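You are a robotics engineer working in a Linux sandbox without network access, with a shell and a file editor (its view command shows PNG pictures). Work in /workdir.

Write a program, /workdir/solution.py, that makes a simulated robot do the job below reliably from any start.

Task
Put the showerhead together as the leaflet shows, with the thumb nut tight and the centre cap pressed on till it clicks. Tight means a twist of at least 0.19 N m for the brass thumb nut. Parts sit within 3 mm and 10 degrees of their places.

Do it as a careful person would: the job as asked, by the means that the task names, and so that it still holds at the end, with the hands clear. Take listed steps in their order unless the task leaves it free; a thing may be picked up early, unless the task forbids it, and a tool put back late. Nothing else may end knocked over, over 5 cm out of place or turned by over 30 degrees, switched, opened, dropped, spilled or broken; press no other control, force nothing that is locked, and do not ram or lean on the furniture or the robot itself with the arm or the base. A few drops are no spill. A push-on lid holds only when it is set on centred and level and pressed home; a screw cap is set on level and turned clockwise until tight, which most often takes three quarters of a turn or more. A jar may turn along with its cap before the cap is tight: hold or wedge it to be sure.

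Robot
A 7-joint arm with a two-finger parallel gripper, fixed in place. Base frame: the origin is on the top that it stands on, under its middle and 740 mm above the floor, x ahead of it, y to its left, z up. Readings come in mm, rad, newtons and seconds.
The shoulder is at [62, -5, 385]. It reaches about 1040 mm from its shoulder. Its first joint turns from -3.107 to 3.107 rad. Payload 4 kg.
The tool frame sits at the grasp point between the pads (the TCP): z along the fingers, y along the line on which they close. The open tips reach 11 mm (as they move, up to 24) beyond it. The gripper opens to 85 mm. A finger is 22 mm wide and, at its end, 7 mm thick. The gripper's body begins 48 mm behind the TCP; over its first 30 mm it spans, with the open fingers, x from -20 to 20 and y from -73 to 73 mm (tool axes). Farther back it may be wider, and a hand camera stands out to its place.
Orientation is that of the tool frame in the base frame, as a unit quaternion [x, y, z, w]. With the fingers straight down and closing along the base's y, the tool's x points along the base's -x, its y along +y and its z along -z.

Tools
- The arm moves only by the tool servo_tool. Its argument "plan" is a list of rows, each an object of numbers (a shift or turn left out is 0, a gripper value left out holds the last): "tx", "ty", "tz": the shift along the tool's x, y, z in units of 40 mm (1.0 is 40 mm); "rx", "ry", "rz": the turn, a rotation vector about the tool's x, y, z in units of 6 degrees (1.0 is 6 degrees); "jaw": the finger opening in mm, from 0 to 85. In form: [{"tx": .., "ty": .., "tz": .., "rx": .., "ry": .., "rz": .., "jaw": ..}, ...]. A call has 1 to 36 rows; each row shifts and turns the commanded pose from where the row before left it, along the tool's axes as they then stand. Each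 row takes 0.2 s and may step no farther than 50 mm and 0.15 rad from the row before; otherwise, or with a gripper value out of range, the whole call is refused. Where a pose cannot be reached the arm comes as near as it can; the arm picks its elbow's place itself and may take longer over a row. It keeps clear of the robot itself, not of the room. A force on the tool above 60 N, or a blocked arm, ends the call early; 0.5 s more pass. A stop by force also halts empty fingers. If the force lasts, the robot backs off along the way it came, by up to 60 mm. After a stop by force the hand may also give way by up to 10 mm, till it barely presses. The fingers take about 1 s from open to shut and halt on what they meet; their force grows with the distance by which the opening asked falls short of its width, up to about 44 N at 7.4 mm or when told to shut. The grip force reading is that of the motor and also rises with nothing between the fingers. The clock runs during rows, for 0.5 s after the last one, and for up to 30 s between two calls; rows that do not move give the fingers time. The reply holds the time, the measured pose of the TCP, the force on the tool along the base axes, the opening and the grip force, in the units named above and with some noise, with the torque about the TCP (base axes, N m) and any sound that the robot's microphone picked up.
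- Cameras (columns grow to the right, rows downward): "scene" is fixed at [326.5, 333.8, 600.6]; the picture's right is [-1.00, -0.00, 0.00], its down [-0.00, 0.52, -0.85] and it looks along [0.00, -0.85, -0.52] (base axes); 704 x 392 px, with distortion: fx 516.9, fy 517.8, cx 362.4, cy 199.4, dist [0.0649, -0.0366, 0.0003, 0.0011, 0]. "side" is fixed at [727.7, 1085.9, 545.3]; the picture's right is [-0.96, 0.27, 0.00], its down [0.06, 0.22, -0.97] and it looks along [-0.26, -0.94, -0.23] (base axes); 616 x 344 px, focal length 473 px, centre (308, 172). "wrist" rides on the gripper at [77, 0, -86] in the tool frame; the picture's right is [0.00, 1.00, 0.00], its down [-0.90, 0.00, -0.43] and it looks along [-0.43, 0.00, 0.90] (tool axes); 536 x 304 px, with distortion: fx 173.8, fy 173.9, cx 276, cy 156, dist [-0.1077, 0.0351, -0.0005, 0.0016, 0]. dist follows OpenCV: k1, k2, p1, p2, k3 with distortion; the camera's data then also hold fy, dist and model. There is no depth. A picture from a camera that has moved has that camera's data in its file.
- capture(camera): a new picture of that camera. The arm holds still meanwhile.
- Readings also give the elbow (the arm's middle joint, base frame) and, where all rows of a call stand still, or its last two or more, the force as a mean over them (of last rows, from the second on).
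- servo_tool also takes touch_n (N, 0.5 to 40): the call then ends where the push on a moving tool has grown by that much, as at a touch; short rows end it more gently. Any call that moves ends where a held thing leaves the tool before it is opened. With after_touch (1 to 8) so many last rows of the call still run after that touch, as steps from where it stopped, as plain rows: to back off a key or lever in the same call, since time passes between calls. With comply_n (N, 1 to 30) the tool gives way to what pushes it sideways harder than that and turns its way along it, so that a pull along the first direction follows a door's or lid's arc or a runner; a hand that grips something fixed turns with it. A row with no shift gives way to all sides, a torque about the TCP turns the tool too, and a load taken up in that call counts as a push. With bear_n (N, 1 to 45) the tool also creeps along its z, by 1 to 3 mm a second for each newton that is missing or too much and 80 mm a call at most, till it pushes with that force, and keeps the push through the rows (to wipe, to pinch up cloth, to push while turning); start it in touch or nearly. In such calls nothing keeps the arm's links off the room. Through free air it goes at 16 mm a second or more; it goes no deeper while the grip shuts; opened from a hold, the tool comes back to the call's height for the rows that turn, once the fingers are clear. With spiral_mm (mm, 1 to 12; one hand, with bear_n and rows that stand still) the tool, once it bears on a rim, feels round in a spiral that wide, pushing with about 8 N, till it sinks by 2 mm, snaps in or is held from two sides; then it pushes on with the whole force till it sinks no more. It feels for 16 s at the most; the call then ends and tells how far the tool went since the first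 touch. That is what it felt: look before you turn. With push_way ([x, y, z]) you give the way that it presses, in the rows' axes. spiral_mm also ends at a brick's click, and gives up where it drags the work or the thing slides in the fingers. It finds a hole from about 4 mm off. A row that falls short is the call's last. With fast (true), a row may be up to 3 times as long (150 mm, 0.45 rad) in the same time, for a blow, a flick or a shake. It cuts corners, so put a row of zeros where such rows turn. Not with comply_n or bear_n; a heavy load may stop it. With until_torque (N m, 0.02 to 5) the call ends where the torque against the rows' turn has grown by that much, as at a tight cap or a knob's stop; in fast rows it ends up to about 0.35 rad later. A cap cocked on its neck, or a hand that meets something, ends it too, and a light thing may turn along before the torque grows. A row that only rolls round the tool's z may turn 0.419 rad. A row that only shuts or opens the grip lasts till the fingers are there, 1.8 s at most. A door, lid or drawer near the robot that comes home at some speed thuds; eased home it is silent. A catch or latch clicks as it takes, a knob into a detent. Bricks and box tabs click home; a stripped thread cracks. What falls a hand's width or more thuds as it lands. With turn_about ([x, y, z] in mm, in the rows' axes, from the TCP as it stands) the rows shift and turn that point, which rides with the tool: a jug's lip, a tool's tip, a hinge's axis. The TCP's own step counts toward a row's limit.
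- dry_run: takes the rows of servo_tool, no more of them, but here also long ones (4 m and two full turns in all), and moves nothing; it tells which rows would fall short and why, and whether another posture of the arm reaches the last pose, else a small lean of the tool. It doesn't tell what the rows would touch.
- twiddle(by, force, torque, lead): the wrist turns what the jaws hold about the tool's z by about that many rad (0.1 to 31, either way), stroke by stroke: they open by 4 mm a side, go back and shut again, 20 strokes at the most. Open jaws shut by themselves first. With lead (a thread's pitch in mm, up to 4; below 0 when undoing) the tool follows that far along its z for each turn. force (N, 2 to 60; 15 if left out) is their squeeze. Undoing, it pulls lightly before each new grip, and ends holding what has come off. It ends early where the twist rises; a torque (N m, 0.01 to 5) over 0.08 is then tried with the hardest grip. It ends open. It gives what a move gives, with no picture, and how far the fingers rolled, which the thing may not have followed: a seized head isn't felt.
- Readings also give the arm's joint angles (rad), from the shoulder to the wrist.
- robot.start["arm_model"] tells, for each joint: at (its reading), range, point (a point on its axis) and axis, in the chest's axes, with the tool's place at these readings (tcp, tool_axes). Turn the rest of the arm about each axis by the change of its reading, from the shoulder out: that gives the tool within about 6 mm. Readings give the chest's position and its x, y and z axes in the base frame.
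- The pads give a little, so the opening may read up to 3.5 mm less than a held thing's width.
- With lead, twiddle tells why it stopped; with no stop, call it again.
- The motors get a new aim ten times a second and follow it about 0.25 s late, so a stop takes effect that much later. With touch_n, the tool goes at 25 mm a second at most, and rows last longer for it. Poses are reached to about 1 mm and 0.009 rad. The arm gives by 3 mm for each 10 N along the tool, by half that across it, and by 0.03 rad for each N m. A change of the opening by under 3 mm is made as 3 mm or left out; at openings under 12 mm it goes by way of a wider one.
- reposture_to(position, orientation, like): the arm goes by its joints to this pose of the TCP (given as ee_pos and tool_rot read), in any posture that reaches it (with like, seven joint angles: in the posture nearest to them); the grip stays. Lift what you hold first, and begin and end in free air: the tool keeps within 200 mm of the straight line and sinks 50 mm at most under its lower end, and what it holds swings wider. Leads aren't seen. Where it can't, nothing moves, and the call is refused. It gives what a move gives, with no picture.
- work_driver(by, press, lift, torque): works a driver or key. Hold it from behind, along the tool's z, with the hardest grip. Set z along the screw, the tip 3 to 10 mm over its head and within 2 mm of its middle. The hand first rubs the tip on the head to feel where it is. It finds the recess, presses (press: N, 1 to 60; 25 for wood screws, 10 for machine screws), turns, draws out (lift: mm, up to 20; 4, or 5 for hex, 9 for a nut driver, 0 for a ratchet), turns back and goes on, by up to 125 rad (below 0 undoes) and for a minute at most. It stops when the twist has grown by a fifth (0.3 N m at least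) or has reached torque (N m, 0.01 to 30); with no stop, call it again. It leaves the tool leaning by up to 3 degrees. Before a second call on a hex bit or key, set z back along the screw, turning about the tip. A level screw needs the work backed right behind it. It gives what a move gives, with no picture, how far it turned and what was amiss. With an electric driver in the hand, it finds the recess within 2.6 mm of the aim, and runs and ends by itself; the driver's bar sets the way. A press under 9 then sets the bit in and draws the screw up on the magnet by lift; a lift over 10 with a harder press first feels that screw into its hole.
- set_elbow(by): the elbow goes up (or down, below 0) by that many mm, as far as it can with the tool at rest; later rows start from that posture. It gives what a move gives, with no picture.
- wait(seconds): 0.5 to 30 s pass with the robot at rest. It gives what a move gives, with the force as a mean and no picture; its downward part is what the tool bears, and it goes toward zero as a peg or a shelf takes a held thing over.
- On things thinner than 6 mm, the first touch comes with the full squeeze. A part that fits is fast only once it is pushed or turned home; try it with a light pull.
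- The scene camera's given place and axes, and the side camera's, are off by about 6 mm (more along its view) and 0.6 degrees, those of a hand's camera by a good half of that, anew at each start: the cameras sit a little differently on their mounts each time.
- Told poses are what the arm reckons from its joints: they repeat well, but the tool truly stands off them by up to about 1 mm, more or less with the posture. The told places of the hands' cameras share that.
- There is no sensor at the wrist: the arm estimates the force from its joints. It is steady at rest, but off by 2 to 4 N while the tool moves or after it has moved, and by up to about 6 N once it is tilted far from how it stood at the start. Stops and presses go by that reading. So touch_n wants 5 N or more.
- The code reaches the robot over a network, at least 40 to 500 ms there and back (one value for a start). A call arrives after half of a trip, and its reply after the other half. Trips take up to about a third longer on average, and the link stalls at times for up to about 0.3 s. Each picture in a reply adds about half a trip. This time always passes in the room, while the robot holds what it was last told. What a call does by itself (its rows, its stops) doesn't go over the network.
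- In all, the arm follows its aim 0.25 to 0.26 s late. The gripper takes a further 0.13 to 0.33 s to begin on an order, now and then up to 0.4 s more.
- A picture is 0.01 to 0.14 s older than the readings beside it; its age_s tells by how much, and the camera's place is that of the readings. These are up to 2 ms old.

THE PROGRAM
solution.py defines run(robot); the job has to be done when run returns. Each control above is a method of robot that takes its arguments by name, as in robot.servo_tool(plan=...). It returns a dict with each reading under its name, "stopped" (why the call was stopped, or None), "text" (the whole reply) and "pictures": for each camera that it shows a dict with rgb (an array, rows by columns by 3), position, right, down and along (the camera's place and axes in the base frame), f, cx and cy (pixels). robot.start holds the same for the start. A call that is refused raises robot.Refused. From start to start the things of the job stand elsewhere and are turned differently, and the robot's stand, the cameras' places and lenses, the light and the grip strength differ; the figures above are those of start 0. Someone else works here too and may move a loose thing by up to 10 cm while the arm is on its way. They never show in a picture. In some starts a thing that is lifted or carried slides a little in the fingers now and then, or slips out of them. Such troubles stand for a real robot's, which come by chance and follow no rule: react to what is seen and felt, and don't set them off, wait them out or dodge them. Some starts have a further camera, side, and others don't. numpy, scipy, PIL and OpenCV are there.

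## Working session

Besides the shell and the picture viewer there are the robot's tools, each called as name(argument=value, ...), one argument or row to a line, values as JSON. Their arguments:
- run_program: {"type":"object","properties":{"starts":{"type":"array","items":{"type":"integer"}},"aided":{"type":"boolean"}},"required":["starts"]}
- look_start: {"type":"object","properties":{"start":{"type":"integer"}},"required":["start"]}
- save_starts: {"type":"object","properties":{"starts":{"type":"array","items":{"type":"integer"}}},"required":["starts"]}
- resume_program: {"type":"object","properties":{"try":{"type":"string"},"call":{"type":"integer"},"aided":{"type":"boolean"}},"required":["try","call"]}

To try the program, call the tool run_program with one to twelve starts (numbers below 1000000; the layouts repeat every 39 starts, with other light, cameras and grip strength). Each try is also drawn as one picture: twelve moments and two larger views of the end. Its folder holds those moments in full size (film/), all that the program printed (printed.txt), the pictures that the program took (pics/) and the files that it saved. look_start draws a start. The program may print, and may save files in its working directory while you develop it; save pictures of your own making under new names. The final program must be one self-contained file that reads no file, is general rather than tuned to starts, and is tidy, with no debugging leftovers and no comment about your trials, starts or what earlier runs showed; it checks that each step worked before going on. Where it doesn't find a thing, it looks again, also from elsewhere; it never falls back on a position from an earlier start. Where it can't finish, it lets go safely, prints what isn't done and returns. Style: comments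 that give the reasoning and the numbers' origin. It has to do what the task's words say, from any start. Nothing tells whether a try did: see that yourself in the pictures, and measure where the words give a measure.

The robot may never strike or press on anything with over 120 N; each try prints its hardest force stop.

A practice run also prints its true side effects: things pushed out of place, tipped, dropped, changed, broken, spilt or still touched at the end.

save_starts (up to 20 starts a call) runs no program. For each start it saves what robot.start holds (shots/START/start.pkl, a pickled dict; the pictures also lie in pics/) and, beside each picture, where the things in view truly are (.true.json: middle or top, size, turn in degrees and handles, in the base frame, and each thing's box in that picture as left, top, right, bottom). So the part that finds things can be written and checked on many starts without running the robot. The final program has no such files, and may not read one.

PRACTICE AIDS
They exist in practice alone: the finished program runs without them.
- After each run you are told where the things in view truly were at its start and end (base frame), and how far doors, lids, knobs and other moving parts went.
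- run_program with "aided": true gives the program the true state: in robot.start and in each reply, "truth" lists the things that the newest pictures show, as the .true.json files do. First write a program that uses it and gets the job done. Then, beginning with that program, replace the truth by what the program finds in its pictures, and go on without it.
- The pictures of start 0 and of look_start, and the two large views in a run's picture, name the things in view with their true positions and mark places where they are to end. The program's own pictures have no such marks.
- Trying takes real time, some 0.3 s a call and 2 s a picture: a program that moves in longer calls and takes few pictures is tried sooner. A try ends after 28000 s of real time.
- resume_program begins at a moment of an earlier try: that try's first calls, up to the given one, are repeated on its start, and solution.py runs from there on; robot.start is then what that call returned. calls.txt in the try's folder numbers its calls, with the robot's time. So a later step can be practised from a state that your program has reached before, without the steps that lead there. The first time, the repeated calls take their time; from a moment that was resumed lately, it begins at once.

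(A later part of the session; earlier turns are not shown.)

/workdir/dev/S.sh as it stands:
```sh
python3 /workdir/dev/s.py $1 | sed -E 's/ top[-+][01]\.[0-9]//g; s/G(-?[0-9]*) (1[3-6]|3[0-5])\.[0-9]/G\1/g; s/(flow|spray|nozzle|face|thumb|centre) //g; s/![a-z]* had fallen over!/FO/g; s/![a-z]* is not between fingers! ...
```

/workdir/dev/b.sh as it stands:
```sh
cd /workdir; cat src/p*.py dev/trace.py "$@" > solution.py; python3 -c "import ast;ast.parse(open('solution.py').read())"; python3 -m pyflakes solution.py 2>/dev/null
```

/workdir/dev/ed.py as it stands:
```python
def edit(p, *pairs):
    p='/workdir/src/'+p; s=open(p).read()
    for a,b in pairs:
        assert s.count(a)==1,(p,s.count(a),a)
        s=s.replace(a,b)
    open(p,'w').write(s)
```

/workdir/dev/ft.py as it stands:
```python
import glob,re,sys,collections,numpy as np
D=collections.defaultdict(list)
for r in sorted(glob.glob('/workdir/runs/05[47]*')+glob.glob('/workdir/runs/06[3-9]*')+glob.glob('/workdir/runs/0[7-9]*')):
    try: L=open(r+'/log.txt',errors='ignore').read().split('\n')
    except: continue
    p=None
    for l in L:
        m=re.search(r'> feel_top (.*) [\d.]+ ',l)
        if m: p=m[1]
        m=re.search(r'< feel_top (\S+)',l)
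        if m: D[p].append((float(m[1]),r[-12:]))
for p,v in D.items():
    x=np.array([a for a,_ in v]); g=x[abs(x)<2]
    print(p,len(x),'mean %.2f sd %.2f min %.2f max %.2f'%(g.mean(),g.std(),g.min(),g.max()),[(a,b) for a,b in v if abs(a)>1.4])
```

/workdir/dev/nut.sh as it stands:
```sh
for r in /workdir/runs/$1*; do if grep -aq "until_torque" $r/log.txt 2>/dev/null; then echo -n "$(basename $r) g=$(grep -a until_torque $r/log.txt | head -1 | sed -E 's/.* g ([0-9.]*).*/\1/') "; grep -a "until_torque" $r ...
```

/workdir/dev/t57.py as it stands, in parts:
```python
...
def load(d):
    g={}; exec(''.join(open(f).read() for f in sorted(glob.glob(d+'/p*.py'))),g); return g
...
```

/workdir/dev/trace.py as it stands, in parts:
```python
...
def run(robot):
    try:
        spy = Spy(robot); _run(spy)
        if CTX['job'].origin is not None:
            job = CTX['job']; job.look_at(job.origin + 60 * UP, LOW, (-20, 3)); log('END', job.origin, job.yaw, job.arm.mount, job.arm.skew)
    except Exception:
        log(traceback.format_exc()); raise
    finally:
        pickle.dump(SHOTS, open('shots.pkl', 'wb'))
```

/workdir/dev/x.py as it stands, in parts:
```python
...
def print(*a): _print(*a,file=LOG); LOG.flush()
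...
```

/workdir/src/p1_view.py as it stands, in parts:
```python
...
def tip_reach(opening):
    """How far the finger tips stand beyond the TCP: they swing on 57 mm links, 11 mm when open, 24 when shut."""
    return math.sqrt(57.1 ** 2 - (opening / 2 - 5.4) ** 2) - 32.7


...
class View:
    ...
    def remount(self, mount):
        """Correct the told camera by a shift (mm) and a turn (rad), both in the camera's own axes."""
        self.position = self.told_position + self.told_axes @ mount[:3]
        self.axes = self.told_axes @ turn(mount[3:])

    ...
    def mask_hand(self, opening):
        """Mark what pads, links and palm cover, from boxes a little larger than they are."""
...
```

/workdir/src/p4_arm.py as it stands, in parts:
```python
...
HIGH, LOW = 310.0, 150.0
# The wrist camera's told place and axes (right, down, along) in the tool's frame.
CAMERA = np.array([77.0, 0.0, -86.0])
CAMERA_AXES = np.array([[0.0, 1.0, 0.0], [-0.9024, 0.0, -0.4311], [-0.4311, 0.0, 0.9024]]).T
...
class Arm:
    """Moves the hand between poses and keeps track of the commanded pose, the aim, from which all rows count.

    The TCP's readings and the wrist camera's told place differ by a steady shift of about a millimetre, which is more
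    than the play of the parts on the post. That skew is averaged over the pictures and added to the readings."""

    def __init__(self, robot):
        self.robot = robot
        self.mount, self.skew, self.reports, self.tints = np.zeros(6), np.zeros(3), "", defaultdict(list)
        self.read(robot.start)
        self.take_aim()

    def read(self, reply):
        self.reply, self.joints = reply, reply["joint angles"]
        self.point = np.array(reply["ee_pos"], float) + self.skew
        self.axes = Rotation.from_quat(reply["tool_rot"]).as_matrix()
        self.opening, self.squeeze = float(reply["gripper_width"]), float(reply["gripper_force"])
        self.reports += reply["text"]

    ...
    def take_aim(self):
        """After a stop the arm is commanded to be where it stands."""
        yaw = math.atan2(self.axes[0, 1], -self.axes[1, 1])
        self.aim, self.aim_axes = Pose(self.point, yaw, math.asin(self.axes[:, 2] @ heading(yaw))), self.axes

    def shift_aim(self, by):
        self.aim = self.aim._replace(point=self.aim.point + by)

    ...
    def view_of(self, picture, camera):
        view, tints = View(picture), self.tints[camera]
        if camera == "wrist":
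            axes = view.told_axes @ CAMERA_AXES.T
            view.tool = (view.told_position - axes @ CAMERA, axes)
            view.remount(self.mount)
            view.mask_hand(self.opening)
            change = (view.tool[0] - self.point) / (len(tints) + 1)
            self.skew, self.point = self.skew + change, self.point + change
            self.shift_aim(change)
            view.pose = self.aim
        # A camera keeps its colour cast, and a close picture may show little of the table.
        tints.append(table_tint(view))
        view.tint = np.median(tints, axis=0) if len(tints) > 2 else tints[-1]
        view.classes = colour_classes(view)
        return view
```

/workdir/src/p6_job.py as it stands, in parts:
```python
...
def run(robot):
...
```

```bash
cd /workdir && python3 - <<'EOF'
exec(open('dev/ed.py').read())
edit('p4_arm.py',
("""        self.read(robot.start)
        self.take_aim()
""","""        self.read(robot.start)
        self.take_aim()
        # The skew is level. So a camera that is told over a millimetre higher or lower than usual is mounted further
        # along its line of sight.
        along = CAMERA_AXES[:, 2]
        lower = (self.point + self.axes @ CAMERA - robot.start["pictures"]["wrist"]["position"])[2]
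        self.camera = CAMERA - along * lower / (self.axes @ along)[2] * (abs(lower) > 1)
"""),
("view.told_position - axes @ CAMERA, axes","view.told_position - axes @ self.camera, axes"),
("# The wrist camera's told place and axes","# The wrist camera's usual place and axes"))
EOF
sh dev/b.sh; python3 - <<'EOF'
import pickle,glob,numpy as np
import importlib.util
sp=importlib.util.spec_from_file_location('s','/tmp/clean.py')
import subprocess; subprocess.run('cat /workdir/src/p*.py > /tmp/clean.py',shell=True)
m=importlib.util.module_from_spec(sp); sp.loader.exec_module(m)
class R: pass
for f in sorted(glob.glob('/workdir/shots/*/start.pkl'),key=lambda f:int(f.split('/')[-2])):
    r=R(); r.start=pickle.load(open(f,'rb')); a=m.Arm(r)
    low=(a.point+a.axes@m.CAMERA-r.start['pictures']['wrist']['position'])[2]
    print(f.split('/')[-2], f'{low:.2f}', a.camera.round(2) if abs(low)>1 else '', round(a.axes[2,2],3), end=' | ')
EOF
```

```text
0 0.30  -1.0 | 1 0.00  -1.0 | 2 -0.10  -1.0 | 3 0.10  -1.0 | 4 0.20  -1.0 | 5 0.00  -1.0 | 6 0.70  -1.0 | 7 0.00  -1.0 | 8 0.05  -1.0 | 9 0.20  -1.0 | 10 -0.00  -1.0 | 11 1.00  -1.0 | 12 0.50  -1.0 | 13 -0.05  -1.0 | 14 0.40  -1.0 | 15 0.30  -1.0 | 16 0.30  -1.0 | 17 0.05  -1.0 | 18 0.10  -1.0 | 19 0.20  -1.0 | 20 0.20  -1.0 | 21 0.10  -1.0 | 22 0.10  -1.0 | 23 -0.10  -1.0 | 24 0.30  -1.0 | 25 0.10  -1.0 | 26 0.30  -1.0 | 27 0.10  -1.0 | 28 0.00  -1.0 | 29 0.10  -1.0 | 30 0.20  -1.0 | 31 0.10  -1.0 | 32 0.30  -1.0 | 33 0.10  -1.0 | 34 0.10  -1.0 | 35 0.10  -1.0 | 36 0.50  -1.0 | 37 0.10  -1.0 | 38 0.00  -1.0 | 152 3.30 [ 75.42   0.   -82.7 ] -1.0 | 200 0.50  -1.0 | 201 0.20  -1.0 | 202 0.30  -1.0 | 203 0.30  -1.0 | 204 0.30  -1.0 | 205 0.10  -1.0 | 206 0.20  -1.0 | 207 0.30  -1.0 | 208 0.60  -1.0 | 209 0.20  -1.0 | 210 0.10  -1.0 | 211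 0.00  -1.0 | 212 0.40  -1.0 | 213 0.00  -1.0 | 214 0.40  -1.0 | 215 0.20  -1.0 | 216 -0.05  -1.0 | 217 -0.20  -1.0 | 218 0.30  -1.0 | 
```

```bash
cd /workdir && grep -h "END" runs/*_start11/log.txt runs/*_start6/log.txt runs/*_start12/log.txt 2>/dev/null | cut -c1-200; echo; for d in runs/0[5-6]*; do [ -f $d/log.txt ] && grep -h END $d/log.txt | sed -E 's/.*\[([^]]*)\]\s*$/\1/' | awk '{printf "%s ", $3}'; done
```

```text
END [ 141.06 -423.09    0.  ] 3.3191861277572046 [ 0.07 -0.91 -8.76  0.   -0.01 -0.  ] [-0.74  1.47 -1.22]
END [ 247.82 -389.8     0.  ] 3.3186143425699797 [-1.62  4.78 -1.19 -0.    0.    0.  ] [ 0.29 -1.56 -0.79]
END [ 549.77 -199.19    0.  ] 4.1038686794498735 [-0.55  1.74  0.1   0.    0.    0.  ] [-0.5   0.8  -0.29]
END [ 549.74 -199.18    0.  ] 4.1049072995291 [-0.52  1.92 -0.08  0.    0.    0.  ] [-0.46  0.77 -0.28]
END [ 549.54 -199.29    0.  ] 4.105396195804204 [-0.54  1.45  0.04  0.    0.    0.  ] [-0.55  0.78 -0.27]

CTX['job']; -0.34 CTX['job']; -0.28 -0.32 -0.44 -0.26 -0.19 -0.24 -0.09 -0.25 -0.2 -0.26 -0.25 -0.17 -0.33 -0.26 -0.15 -0.2 -0.06 -0.27 -0.19 -0.25 -0.33 -0.3 -0.18 -0.34 -0.18 -0.52 -0.37 -0.19 -0.13 -0.37 -0.33 -0.33 -0.26 -0.3 -0.2 -0.19 -0.15 -0.19 -0.28 -0.3 -0.19 -0.53 -0.35 -0.54 -0.19 -0.14 -0.23 -0.28 -0.36 -0.28 -0.31 -0.18 -0.1 -0.23 -0.33 -0.29 -0.21 -0.31 -0.31 -3.2 -0.28 -0.28 -0.21 -0.09 -0.35 -0.31 -0.33 -0.25 -3.13 -0.25 -0.33 -0.19 -0.29 -0.3 -0.24 -0.15 -0.25 -0.26 -0.34 -0.09 
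```

```bash
cd /workdir && python3 - <<'EOF'
exec(open('dev/ed.py').read())
edit('p4_arm.py',
("""        # The skew is level. So a camera that is told over a millimetre higher or lower than usual is mounted further
        # along its line of sight.
        along = CAMERA_AXES[:, 2]
        lower = (self.point + self.axes @ CAMERA - robot.start["pictures"]["wrist"]["position"])[2]
        self.camera = CAMERA - along * lower / (self.axes @ along)[2] * (abs(lower) > 1)
""",""),
("""    The TCP's readings and the wrist camera's told place differ by a steady shift of about a millimetre, which is more
    than the play of the parts on the post. That skew is averaged over the pictures and added to the readings.\"\"\"
""","""    The TCP's readings and the wrist camera's told place differ by a steady, level shift of about a millimetre, which is
    more than the play of the parts on the post. That skew is averaged over the pictures and added to the readings. What
    they differ by in height tells how far along its line of sight the camera is set on the hand.\"\"\"
"""),
("""        self.mount, self.skew, self.reports, self.tints = np.zeros(6), np.zeros(3), "", defaultdict(list)
""","""        self.camera, self.mount, self.skew = CAMERA, np.zeros(6), np.zeros(3)
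        self.reports, self.tints = "", defaultdict(list)
"""),
("""            view.tool = (view.told_position - axes @ self.camera, axes)
            view.remount(self.mount)
            view.mask_hand(self.opening)
            change = (view.tool[0] - self.point) / (len(tints) + 1)
            self.skew, self.point = self.skew + change, self.point + change
            self.shift_aim(change)
            view.pose = self.aim
""","""            change = (view.told_position - axes @ self.camera - self.point) / (len(tints) + 1)
            ahead = CAMERA_AXES[:, 2] * change[2] / view.told_axes[2, 2]
            change -= axes @ ahead
            self.camera, self.skew, self.point = self.camera + ahead, self.skew + change, self.point + change
            self.shift_aim(change)
            view.tool, view.pose = (view.told_position - axes @ self.camera, axes), self.aim
            view.remount(self.mount)
            view.mask_hand(self.opening)
"""))
edit('p1_view.py',("** 2) - 32.7","** 2) - 32.45"))
EOF
sed -i "s/job.arm.mount, job.arm.skew)/job.arm.mount, job.arm.camera, job.arm.skew)/" dev/trace.py; sh dev/b.sh; grep -n "CAMERA\b" src/*.py; grep END runs/067_start152/log.txt; awk 'length>120' src/*.py
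```

```text
src/p4_arm.py:13:CAMERA = np.array([77.0, 0.0, -86.0])
src/p4_arm.py:63:        self.camera, self.mount, self.skew = CAMERA, np.zeros(6), np.zeros(3)
src/p5_plan.py:113:            camera = tool_axes(yaw, lean) @ CAMERA
END [ 177.04 -530.08    0.  ] 3.316785010747175 [ -2.67   2.6  -10.91   0.     0.     0.  ] [ 0.    2.24 -3.13]
```

run_program(
  starts=[152,11,6,172,173,174,175,176,177,178,179,180],
)

```text
start 152: the program ran to its end; ended at 779 s after 347 calls; force stops 0; side effects: none; picture: runs/069_start152/film.png
truly, at the start (base frame, mm): green flow limiter middle [167.0, -416.0, 10.0], turned -63.0 degrees; black seal middle [310.0, -660.0, 20.0], turned 114.0 degrees; orange rotor middle [374.0, -441.0, 5.0], turned 133.0 degrees; white spray chamber middle [-4.0, -455.0, 11.0], turned 25.0 degrees; blue nozzle mat middle [342.0, -731.0, 25.0], turned 134.0 degrees; chrome face plate middle [373.0, -803.0, 22.0], turned 99.0 degrees; brass thumb nut middle [82.0, -429.0, 5.0], turned 81.0 degrees; white centre cap middle [27.0, -388.0, 7.0], turned -155.0 degrees
truly, at the end (base frame, mm): green flow limiter middle [162.0, -533.0, 41.0], turned 175.0 degrees; black seal middle [177.0, -530.0, 39.0], turned -125.0 degrees; orange rotor middle [177.0, -531.0, 55.0], turned 102.0 degrees; white spray chamber middle [177.0, -531.0, 53.0], turned 60.0 degrees; blue nozzle mat middle [177.0, -530.0, 68.0], turned 102.0 degrees; chrome face plate middle [177.0, -530.0, 70.0], turned 99.0 degrees; brass thumb nut middle [177.0, -530.0, 77.0], turned 95.0 degrees; white centre cap middle [177.0, -530.0, 90.0], turned -140.0 degrees; leaflet middle [6.0, -781.0, 133.0], turned 155.0 degrees; oak peg board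 middle [342.0, -731.0, 13.0], turned 114.0 degrees
The showerhead is put together.

start 11: the program ran to its end; ended at 687 s after 342 calls; force stops 0; side effects: none; picture: runs/069_start11/film.png
truly, at the start (base frame, mm): green flow limiter middle [217.0, -375.0, 10.0], turned -140.0 degrees; black seal middle [197.0, -603.0, 20.0], turned 167.0 degrees; orange rotor middle [356.0, -460.0, 5.0], turned 174.0 degrees; white spray chamber middle [-1.0, -268.0, 11.0], turned 157.0 degrees; blue nozzle mat middle [273.0, -621.0, 25.0], turned -173.0 degrees; chrome face plate middle [349.0, -639.0, 22.0], turned 152.0 degrees; brass thumb nut middle [91.0, -541.0, 5.0], turned 50.0 degrees; white centre cap middle [122.0, -330.0, 7.0], turned -68.0 degrees; leaflet middle [5.0, -732.0, 133.0], turned 143.0 degrees; oak peg board middle [273.0, -621.0, 13.0], turned 167.0 degrees
truly, at the end (base frame, mm): green flow limiter middle [125.0, -427.0, 41.0], turned 106.0 degrees; black seal middle [141.0, -424.0, 39.0], turned -113.0 degrees; orange rotor middle [142.0, -425.0, 55.0], turned 149.0 degrees; white spray chamber middle [142.0, -424.0, 53.0], turned -180.0 degrees; blue nozzle mat middle [141.0, -424.0, 68.0], turned -176.0 degrees; chrome face plate middle [141.0, -424.0, 70.0], turned 94.0 degrees; brass thumb nut middle [141.0, -424.0, 77.0], turned 93.0 degrees; white centre cap middle [141.0, -424.0, 90.0], turned -114.0 degrees; oak peg board middle [272.0, -621.0, 13.0], turned 167.0 degrees; leaflet middle [5.0, -732.0, 133.0], turned 143.0 degrees
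The showerhead is put together.

start 6: the program ran to its end; ended at 576 s after 330 calls; force stops 0; side effects: none; picture: runs/069_start6/film.png
truly, at the start (base frame, mm): green flow limiter middle [283.0, -318.0, 10.0], turned 60.0 degrees; black seal middle [244.0, -513.0, 20.0], turned 136.0 degrees; orange rotor middle [373.0, -267.0, 5.0], turned 54.0 degrees; white spray chamber middle [46.0, -278.0, 11.0], turned 59.0 degrees; blue nozzle mat middle [300.0, -567.0, 25.0], turned 156.0 degrees; chrome face plate middle [356.0, -621.0, 22.0], turned 121.0 degrees; brass thumb nut middle [170.0, -296.0, 5.0], turned -146.0 degrees; white centre cap middle [339.0, -355.0, 7.0], turned -87.0 degrees; leaflet middle [28.0, -674.0, 133.0], turned 119.0 degrees; kitchen roll middle [-431.0, -290.0, 115.0], turned 135.0 degrees
truly, at the end (base frame, mm): green flow limiter middle [232.0, -391.0, 41.0], turned -155.0 degrees; black seal middle [247.0, -389.0, 39.0], turned 155.0 degrees; orange rotor middle [248.0, -389.0, 55.0], turned 29.0 degrees; white spray chamber middle [247.0, -389.0, 53.0], turned 94.0 degrees; blue nozzle mat middle [248.0, -389.0, 68.0], turned -175.0 degrees; chrome face plate middle [248.0, -389.0, 70.0], turned 98.0 degrees; brass thumb nut middle [248.0, -389.0, 77.0], turned 141.0 degrees; white centre cap middle [248.0, -389.0, 90.0], turned -37.0 degrees; oak peg board middle [301.0, -567.0, 13.0], turned 136.0 degrees; leaflet middle [28.0, -674.0, 133.0], turned 119.0 degrees
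The showerhead is put together.

start 172: the program ran to its end; ended at 747 s after 392 calls; force stops 0; side effects: none; picture: runs/069_start172/film.png
truly, at the start (base frame, mm): green flow limiter middle [470.0, -485.0, 10.0], turned -84.0 degrees; black seal middle [250.0, -551.0, 20.0], turned 140.0 degrees; orange rotor middle [431.0, -525.0, 5.0], turned -139.0 degrees; white spray chamber middle [158.0, -283.0, 11.0], turned -164.0 degrees; blue nozzle mat middle [310.0, -601.0, 25.0], turned 160.0 degrees; chrome face plate middle [370.0, -650.0, 22.0], turned 125.0 degrees; brass thumb nut middle [62.0, -290.0, 5.0], turned -121.0 degrees; white centre cap middle [239.0, -199.0, 7.0], turned 177.0 degrees; leaflet middle [51.0, -635.0, 133.0], turned 139.0 degrees; oak peg board middle [310.0, -601.0, 13.0], turned 140.0 degrees
truly, at the end (base frame, mm): green flow limiter middle [232.0, -392.0, 41.0], turned 147.0 degrees; black seal middle [248.0, -389.0, 39.0], turned 161.0 degrees; orange rotor middle [248.0, -389.0, 55.0], turned -149.0 degrees; white spray chamber middle [248.0, -389.0, 53.0], turned 161.0 degrees; blue nozzle mat middle [248.0, -389.0, 68.0], turned -174.0 degrees; chrome face plate middle [248.0, -389.0, 70.0], turned 99.0 degrees; brass thumb nut middle [248.0, -389.0, 77.0], turned 21.0 degrees; white centre cap middle [248.0, -389.0, 90.0], turned 161.0 degrees; oak peg board middle [310.0, -601.0, 13.0], turned 140.0 degrees; leaflet middle [51.0, -635.0, 133.0], turned 139.0 degrees
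The showerhead is put together.

start 173: the program ran to its end; ended at 623 s after 321 calls; force stops 0; side effects: none; picture: runs/069_start173/film.png
truly, at the start (base frame, mm): green flow limiter middle [528.0, -508.0, 10.0], turned 142.0 degrees; black seal middle [396.0, -565.0, 20.0], turned 113.0 degrees; orange rotor middle [268.0, -352.0, 5.0], turned -24.0 degrees; white spray chamber middle [33.0, -284.0, 11.0], turned 137.0 degrees; blue nozzle mat middle [426.0, -637.0, 25.0], turned 133.0 degrees; chrome face plate middle [456.0, -709.0, 22.0], turned 98.0 degrees; brass thumb nut middle [152.0, -348.0, 5.0], turned 41.0 degrees; white centre cap middle [9.0, -511.0, 7.0], turned 12.0 degrees
truly, at the end (base frame, mm): green flow limiter middle [303.0, -463.0, 41.0], turned 20.0 degrees; black seal middle [319.0, -460.0, 39.0], turned -130.0 degrees; orange rotor middle [319.0, -460.0, 55.0], turned -59.0 degrees; white spray chamber middle [319.0, -460.0, 53.0], turned 171.0 degrees; blue nozzle mat middle [318.0, -459.0, 68.0], turned 99.0 degrees; chrome face plate middle [318.0, -460.0, 70.0], turned 98.0 degrees; brass thumb nut middle [318.0, -459.0, 77.0], turned -5.0 degrees; white centre cap middle [318.0, -459.0, 90.0], turned 46.0 degrees; oak peg board middle [426.0, -637.0, 13.0], turned 113.0 degrees; leaflet middle [186.0, -778.0, 133.0], turned 141.0 degrees
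The showerhead is put together.

start 174: the program ran to its end; ended at 631 s after 326 calls; force stops 0; side effects: none; picture: runs/069_start174/film.png
truly, at the start (base frame, mm): green flow limiter middle [342.0, -446.0, 10.0], turned 2.0 degrees; black seal middle [166.0, -660.0, 20.0], turned 145.0 degrees; orange rotor middle [275.0, -500.0, 5.0], turned 61.0 degrees; white spray chamber middle [125.0, -391.0, 11.0], turned -141.0 degrees; blue nozzle mat middle [229.0, -704.0, 25.0], turned 165.0 degrees; chrome face plate middle [293.0, -749.0, 22.0], turned 130.0 degrees; brass thumb nut middle [117.0, -296.0, 5.0], turned 122.0 degrees; white centre cap middle [-20.0, -451.0, 7.0], turned 171.0 degrees
truly, at the end (base frame, mm): green flow limiter middle [162.0, -533.0, 41.0], turned -107.0 degrees; black seal middle [177.0, -530.0, 39.0], turned 153.0 degrees; orange rotor middle [177.0, -531.0, 55.0], turned 1.0 degrees; white spray chamber middle [177.0, -530.0, 53.0], turned -147.0 degrees; blue nozzle mat middle [177.0, -530.0, 68.0], turned -176.0 degrees; chrome face plate middle [177.0, -530.0, 70.0], turned 94.0 degrees; brass thumb nut middle [177.0, -530.0, 77.0], turned 90.0 degrees; white centre cap middle [177.0, -530.0, 90.0], turned -155.0 degrees; oak peg board middle [229.0, -704.0, 13.0], turned 145.0 degrees; leaflet middle [69.0, -857.0, 133.0], turned 146.0 degrees
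The showerhead is put together.

start 175: the program ran to its end; ended at 948 s after 497 calls; force stops 0; side effects: none; picture: runs/069_start175/film.png
truly, at the start (base frame, mm): green flow limiter middle [544.0, -431.0, 10.0], turned 114.0 degrees; black seal middle [265.0, -551.0, 20.0], turned 165.0 degrees; orange rotor middle [560.0, -612.0, 5.0], turned 64.0 degrees; white spray chamber middle [333.0, -243.0, 11.0], turned 19.0 degrees; blue nozzle mat middle [340.0, -571.0, 25.0], turned -175.0 degrees; chrome face plate middle [416.0, -591.0, 22.0], turned 150.0 degrees; brass thumb nut middle [211.0, -256.0, 5.0], turned 81.0 degrees; white centre cap middle [243.0, -442.0, 7.0], turned -173.0 degrees; oak peg board middle [340.0, -571.0, 13.0], turned 165.0 degrees; leaflet middle [6.0, -579.0, 133.0], turned 125.0 degrees
truly, at the end (base frame, mm): green flow limiter middle [267.0, -356.0, 41.0], turned -12.0 degrees; black seal middle [283.0, -353.0, 39.0], turned 77.0 degrees; orange rotor middle [283.0, -353.0, 55.0], turned 54.0 degrees; white spray chamber middle [283.0, -353.0, 53.0], turned 3.0 degrees; blue nozzle mat middle [283.0, -353.0, 68.0], turned -174.0 degrees; chrome face plate middle [283.0, -354.0, 70.0], turned -173.0 degrees; brass thumb nut middle [283.0, -353.0, 77.0], turned 1.0 degrees; white centre cap middle [283.0, -353.0, 90.0], turned -159.0 degrees; oak peg board middle [340.0, -571.0, 13.0], turned 165.0 degrees; leaflet middle [6.0, -579.0, 133.0], turned 125.0 degrees
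The showerhead is put together.

start 176: the program ran to its end; ended at 642 s after 335 calls; force stops 0; side effects: none; picture: runs/069_start176/film.png
truly, at the start (base frame, mm): green flow limiter middle [345.0, -421.0, 10.0], turned 96.0 degrees; black seal middle [214.0, -580.0, 20.0], turned 120.0 degrees; orange rotor middle [107.0, -539.0, 5.0], turned -95.0 degrees; white spray chamber middle [88.0, -333.0, 11.0], turned -102.0 degrees; blue nozzle mat middle [253.0, -647.0, 25.0], turned 140.0 degrees; chrome face plate middle [293.0, -715.0, 22.0], turned 105.0 degrees; brass thumb nut middle [271.0, -309.0, 5.0], turned 37.0 degrees; white centre cap middle [-4.0, -247.0, 7.0], turned 69.0 degrees; leaflet middle [-15.0, -718.0, 133.0], turned 142.0 degrees; oak peg board middle [253.0, -647.0, 13.0], turned 120.0 degrees
truly, at the end (base frame, mm): green flow limiter middle [197.0, -427.0, 41.0], turned -84.0 degrees; black seal middle [212.0, -424.0, 39.0], turned -129.0 degrees; orange rotor middle [212.0, -424.0, 55.0], turned -90.0 degrees; white spray chamber middle [212.0, -425.0, 53.0], turned -38.0 degrees; blue nozzle mat middle [212.0, -424.0, 68.0], turned -172.0 degrees; chrome face plate middle [212.0, -424.0, 70.0], turned 96.0 degrees; brass thumb nut middle [212.0, -424.0, 77.0], turned -4.0 degrees; white centre cap middle [212.0, -424.0, 90.0], turned 102.0 degrees; oak peg board middle [253.0, -648.0, 13.0], turned 120.0 degrees; leaflet middle [-15.0, -718.0, 133.0], turned 142.0 degrees
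The showerhead is put together.

start 177: the program ran to its end; ended at 652 s after 323 calls; force stops 0; side effects: none; picture: runs/069_start177/film.png
truly, at the start (base frame, mm): green flow limiter middle [553.0, 26.0, 10.0], turned 73.0 degrees; black seal middle [571.0, -82.0, 20.0], turned -170.0 degrees; orange rotor middle [504.0, -256.0, 5.0], turned 64.0 degrees; white spray chamber middle [223.0, -127.0, 11.0], turned -177.0 degrees; blue nozzle mat middle [647.0, -69.0, 25.0], turned -150.0 degrees; chrome face plate middle [724.0, -55.0, 22.0], turned 175.0 degrees; brass thumb nut middle [205.0, -230.0, 5.0], turned 116.0 degrees; white centre cap middle [369.0, -18.0, 7.0], turned 160.0 degrees
truly, at the end (base frame, mm): green flow limiter middle [441.0, -113.0, 41.0], turned -54.0 degrees; black seal middle [450.0, -101.0, 39.0], turned -76.0 degrees; orange rotor middle [449.0, -100.0, 55.0], turned 34.0 degrees; white spray chamber middle [450.0, -100.0, 53.0], turned -154.0 degrees; blue nozzle mat middle [450.0, -100.0, 68.0], turned -130.0 degrees; chrome face plate middle [450.0, -100.0, 70.0], turned 138.0 degrees; brass thumb nut middle [450.0, -100.0, 77.0], turned 129.0 degrees; white centre cap middle [450.0, -100.0, 90.0], turned 142.0 degrees; oak peg board middle [647.0, -69.0, 13.0], turned -170.0 degrees; leaflet middle [506.0, -432.0, 133.0], turned -175.0 degrees
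The showerhead is put together.

start 178: the program ran to its end; ended at 660 s after 331 calls; force stops 0; side effects: none; picture: runs/069_start178/film.png
truly, at the start (base frame, mm): green flow limiter middle [139.0, -577.0, 10.0], turned 124.0 degrees; black seal middle [162.0, -667.0, 20.0], turned 136.0 degrees; orange rotor middle [149.0, -362.0, 5.0], turned -142.0 degrees; white spray chamber middle [-43.0, -402.0, 11.0], turned 63.0 degrees; blue nozzle mat middle [219.0, -721.0, 25.0], turned 156.0 degrees; chrome face plate middle [275.0, -775.0, 22.0], turned 121.0 degrees; brass thumb nut middle [32.0, -377.0, 5.0], turned 31.0 degrees; white centre cap middle [33.0, -308.0, 7.0], turned 14.0 degrees
truly, at the end (base frame, mm): green flow limiter middle [162.0, -463.0, 41.0], turned 113.0 degrees; black seal middle [177.0, -459.0, 39.0], turned -121.0 degrees; orange rotor middle [177.0, -460.0, 55.0], turned 173.0 degrees; white spray chamber middle [177.0, -460.0, 53.0], turned 93.0 degrees; blue nozzle mat middle [177.0, -460.0, 68.0], turned -174.0 degrees; chrome face plate middle [177.0, -460.0, 70.0], turned 96.0 degrees; brass thumb nut middle [177.0, -460.0, 77.0], turned 64.0 degrees; white centre cap middle [177.0, -460.0, 90.0], turned 32.0 degrees; oak peg board middle [219.0, -721.0, 13.0], turned 136.0 degrees; leaflet middle [-109.0, -699.0, 133.0], turned 126.0 degrees
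The showerhead is put together.

start 179: the program ran to its end; ended at 585 s after 339 calls; force stops 0; side effects: none; picture: runs/069_start179/film.png
truly, at the start (base frame, mm): green flow limiter middle [301.0, -552.0, 10.0], turned -47.0 degrees; black seal middle [391.0, -586.0, 20.0], turned 150.0 degrees; orange rotor middle [349.0, -277.0, 5.0], turned 45.0 degrees; white spray chamber middle [190.0, -222.0, 11.0], turned -159.0 degrees; blue nozzle mat middle [459.0, -625.0, 25.0], turned 170.0 degrees; chrome face plate middle [527.0, -664.0, 22.0], turned 135.0 degrees; brass thumb nut middle [230.0, -289.0, 5.0], turned 107.0 degrees; white centre cap middle [177.0, -311.0, 7.0], turned -29.0 degrees; leaflet middle [87.0, -619.0, 133.0], turned 147.0 degrees
truly, at the end (base frame, mm): green flow limiter middle [339.0, -427.0, 41.0], turned 157.0 degrees; black seal middle [353.0, -424.0, 39.0], turned -126.0 degrees; orange rotor middle [354.0, -424.0, 55.0], turned 34.0 degrees; white spray chamber middle [354.0, -424.0, 53.0], turned -154.0 degrees; blue nozzle mat middle [354.0, -424.0, 68.0], turned -172.0 degrees; chrome face plate middle [354.0, -424.0, 70.0], turned 102.0 degrees; brass thumb nut middle [354.0, -424.0, 77.0], turned 60.0 degrees; white centre cap middle [354.0, -424.0, 90.0], turned -4.0 degrees; oak peg board middle [459.0, -625.0, 13.0], turned 150.0 degrees; leaflet middle [87.0, -619.0, 133.0], turned 147.0 degrees
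The showerhead is put together.

start 180: the program ran to its end; ended at 726 s after 415 calls; force stops 0; side effects: none; picture: runs/069_start180/film.png
truly, at the start (base frame, mm): green flow limiter middle [274.0, 441.0, 10.0], turned 43.0 degrees; black seal middle [400.0, 422.0, 20.0], turned -92.0 degrees; orange rotor middle [356.0, 739.0, 5.0], turned 118.0 degrees; white spray chamber middle [265.0, 157.0, 11.0], turned 77.0 degrees; blue nozzle mat middle [403.0, 500.0, 25.0], turned -72.0 degrees; chrome face plate middle [405.0, 578.0, 22.0], turned -107.0 degrees; brass thumb nut middle [205.0, 440.0, 5.0], turned -126.0 degrees; white centre cap middle [152.0, 380.0, 7.0], turned -89.0 degrees
truly, at the end (base frame, mm): green flow limiter middle [263.0, 341.0, 41.0], turned -38.0 degrees; black seal middle [251.0, 350.0, 39.0], turned -67.0 degrees; orange rotor middle [250.0, 350.0, 55.0], turned 147.0 degrees; white spray chamber middle [251.0, 350.0, 53.0], turned 117.0 degrees; blue nozzle mat middle [250.0, 350.0, 68.0], turned -38.0 degrees; chrome face plate middle [250.0, 350.0, 70.0], turned -128.0 degrees; brass thumb nut middle [250.0, 350.0, 77.0], turned -161.0 degrees; white centre cap middle [250.0, 350.0, 90.0], turned -114.0 degrees; oak peg board middle [403.0, 500.0, 13.0], turned -92.0 degrees; leaflet middle [573.0, 309.0, 133.0], turned -86.0 degrees
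The showerhead is put together.
```

```bash
cd /workdir; sh dev/S.sh 069 520; grep -h END runs/069*/log.txt | cut -c1-200; python3 dev/ft.py 069 2>&1 | tail -12; sh dev/nut.sh 069 2>&1 | cut -c1-260 | tail -14
```

```text
== 069_start11 The showerhead is put together.
   limi: G MOVED G 32.9 | seal: G 37.1 | roto: G 49.9 | cham: G-4 43.0 | mat: G 63.7 | plat: G 69.0 | nut: G 79.6 screwT | cap: G <snap> 82.8 79.8
== 069_start152 The showerhead is put together.
   limi: G 32.9 | seal: G 37.1 | roto: G MOVED G 49.9 | cham: G 43.1 | mat: G12 68.7 69.4 63.3 | plat: G28 69.6 | nut: G 79.5 screwT | cap: G <snap> 83.2 83.2
== 069_start172 The showerhead is put together.
   limi: G 33.1 | seal: G 37.2 | roto: G 50.4 | cham: G 42.8 | mat: G 68.9 69.7 64.6 | plat: G4 69.5 | nut: G <thud> LEFT#184 ! tool)! G G FO G G 79.2 screwT | cap: G-4 <snap> 82.7 82.7
== 069_start173 The showerhead is put together.
   limi: G 32.5 | seal: G 38.9 | roto: G 50.1 | cham: G 43.0 | mat: G4 63.9 | plat: G20 68.7 | nut: G 79.1 screwT | cap: G <snap> 83.3 80.1
== 069_start174 The showerhead is put together.
   limi: G 32.3 | seal: G 38.4 | roto: G 49.8 | cham: G 42.9 | mat: G4 64.5 | plat: G16 67.8 | nut: G 78.9 screwT | cap: REPOS G <snap> 82.9 79.7
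== 069_start175 The showerhead is put together.
   limi: G 33.4 | seal: G 38.3 top-4.3 LEFT#73 ! tool)! G ASK -16.4 G 37.9 top-4.5 LEFT#132 ! tool)! G 37.9 top-4.3 LEFT#169 ! tool)! G 36.6 | roto: G16 49.7 | cham: G 43.5 | mat: G 69.3 69.7 64.8 | plat: G 68.1 | nut: G 79.5 screwT | cap: REPOS G 84.1 <snap> 82.2
== 069_start176 The showerhead is put together.
   limi: c.. G 33.1 | seal: G 37.1 | roto: G 49.8 | cham: G 42.8 | mat: G 69.6 69.5 63.6 | plat: G8 67.7 | nut: G 79.6 screwT | cap: G-4 84.2 <snap> 79.4
== 069_start177 The showerhead is put together.
   limi: G 32.4 | seal: G 37.8 | roto: G 49.6 | cham: G-16 43.6 | mat: G 64.1 | plat: G 69.2 | nut: G-4 79.4 screwT | cap: G 84.2 <snap> 79.6
== 069_start178 The showerhead is put together.
   limi: G 32.5 | seal: G 37.0 | roto: G 50.0 | cham: G 43.0 | mat: G4 65.5 | plat: G16 69.0 | nut: G 79.4 screwT | cap: G <snap> 83.4 82.6
== 069_start179 The showerhead is put together.
   limi: G 32.2 | seal: G 39.8 | roto: G 70.5 71.6 50.0 | cham: G-4 43.1 | mat: G8 69.2 69.9 63.9 | plat: G20 87.3 86.3 67.7 | nut: G 79.5 screwT | cap: G 84.2 <snap> 83.3
== 069_start180 The showerhead is put together.
   limi: G 32.8 | seal: G 37.0 | roto: G16 LEFT#82 ! tool)! G12 50.2 | cham: G-4 42.7 | mat: G 69.6 70.0 63.9 | plat: G LEFT#182 ! tool)! G 8.1 LEFT#197 G G 67.8 | nut: G 79.4 screwT | cap: G NB G <snap> 83.0 82.8
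== 069_start6 The showerhead is put together.
   limi: G 32.9 | seal: G 40.7 | roto: G 50.3 | cham: G 43.1 | mat: G 69.3 69.6 64.7 | plat: G 69.1 | nut: G 79.2 screwT | cap: G 84.1 <snap> 79.8
END [ 141.16 -423.      0.  ] 3.320769191245748 [ 0.14 -0.7  -8.72  0.   -0.   -0.  ] [ 76.4    0.   -84.75] [-0.52  0.92  0.  ]
END [ 176.98 -530.04    0.  ] 3.317330694727648 [ -2.76   2.65 -10.76   0.     0.     0.  ] [ 75.49   0.   -82.84] [-0.11  1.07  0.  ]
END [ 247.45 -389.14    0.  ] 3.3192761523939494 [ -1.38   2.04 -10.44  -0.01  -0.    -0.  ] [ 75.89   0.   -83.68] [-0.19 -0.63  0.  ]
END [ 318.43 -460.36    0.  ] 3.3191426163464044 [-0.99  0.98  3.35  0.    0.   -0.  ] [ 76.85   0.   -85.69] [-0.27 -0.64  0.  ]
END [ 177.52 -531.39    0.  ] 3.3161886403974283 [-1.28  1.2  10.16 -0.01  0.01 -0.  ] [ 76.83   0.   -85.64] [ 0.51 -0.59  0.  ]
END [ 283.03 -354.08    0.  ] 3.319458760918715 [-2.69 -2.12  4.18 -0.   -0.   -0.  ] [ 76.89   0.   -85.78] [-0.68  0.08  0.  ]
END [ 212.27 -423.77    0.  ] 3.32128776808365 [ 4.95  1.11 -2.93 -0.01  0.01 -0.  ] [ 76.93   0.   -85.86] [-0.55  0.75  0.  ]
END [ 449.55 -100.36    0.  ] 4.102903596435178 [ 0.89 -0.64 -3.79 -0.    0.01  0.  ] [ 76.98   0.   -85.97] [-0.84 -0.3   0.  ]
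END [ 177.6  -459.58    0.  ] 3.3180723185400365 [-0.18  1.84 -0.3  -0.    0.    0.  ] [ 76.88   0.   -85.75] [0.58 0.24 0.  ]
END [ 352.86 -423.89    0.  ] 3.3170886148395096 [ 0.36 -0.2  -0.49 -0.    0.01 -0.  ] [ 76.89   0.   -85.78] [-0.9  -0.08  0.  ]
END [250.59 350.95   0.  ] 5.670667828500308 [ 2.56  1.82  0.95 -0.01  0.01  0.  ] [ 76.85   0.   -85.68] [0.55 0.74 0.  ]
END [ 247.72 -389.84    0.  ] 3.3191922743302658 [-1.36  5.15 -1.14 -0.    0.    0.  ] [ 76.61   0.   -85.18] [ 0.41 -1.86  0.  ]
flow limiter 107 mean -0.53 sd 0.28 min -1.32 max 0.41 [(-3.27, '065_start152'), (-3.46, '067_start152'), (-3.16, '067_start152'), (-3.58, '067_start152'), (-3.48, '067_start152'), (-3.44, '067_start152'), (-3.44, '067_start152'), (-3.39, '067_start152'), (-3.39, '067_start152'), (-3.16, '067_start152'), (-3.16, '067_start152'), (-3.14, '067_start152'), (-3.14, '067_start152'), (-3.33, '067_start152'), (-3.43, '067_start152'), (-3.42, '067_start152'), (-3.32, '067_start152'), (-3.21, '067_start152'), (-3.41, '067_start152'), (-3.09, '067_start152'), (-3.29, '067_start152'), (-3.49, '067_start152'), (-3.39, '067_start152'), (-2.98, '067_start152'), (-3.38, '067_start152')]
seal 90 mean -0.25 sd 0.30 min -0.94 max 0.55 [(5.01, '057_start124'), (4.81, '057_start124'), (4.89, '057_start124'), (4.32, '063_start135'), (-4.84, '064_start141'), (-4.27, '069_start175'), (-4.5, '069_start175'), (-4.3, '069_start175')]
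rotor 81 mean -0.69 sd 0.26 min -1.33 max -0.03 []
spray chamber 81 mean -0.25 sd 0.25 min -0.81 max 0.47 []
nozzle mat 81 mean -0.44 sd 0.28 min -1.21 max 0.33 []
face plate 81 mean -0.48 sd 0.34 min -1.24 max 0.93 []
thumb nut 87 mean -0.63 sd 0.23 min -1.15 max -0.03 [(3.03, '063_start128'), (2.93, '063_start128'), (2.73, '063_start128'), (6.73, '063_start132'), (6.73, '063_start132'), (6.83, '063_start132')]
centre cap 81 mean -0.69 sd 0.29 min -1.26 max 0.04 []
069_start175 g=28.6 - - R13 R4 - R18 - R4 - - - R30 - R22 R7 R2 R10 R2 R4 R7 R2 R2 R2 

069_start176 g=21.7 - - - - - - - - - - R23 R4 R5 R2 R6 R2 R2 

069_start177 g=23.7 - - - - - - - - - - R15 R34 R3 R3 R3 R3 R3 R8 

069_start178 g=38.9 - - R18 R34 - R34 R30 R13 - R23 - - R14 R3 R6 R3 R3 R3 R3 

069_start179 g=40.9 - - - - - - - - - - R26 R2 R2 R2 R2 R2 R2 

069_start180 g=33.8 - - - - - - - - - - R20 R3 R3 R3 R2 R3 R4 

069_start6 g=31.0 - R5 - - - - - R10 - - - - R5 R3 R3 R3 R4 R7 
```

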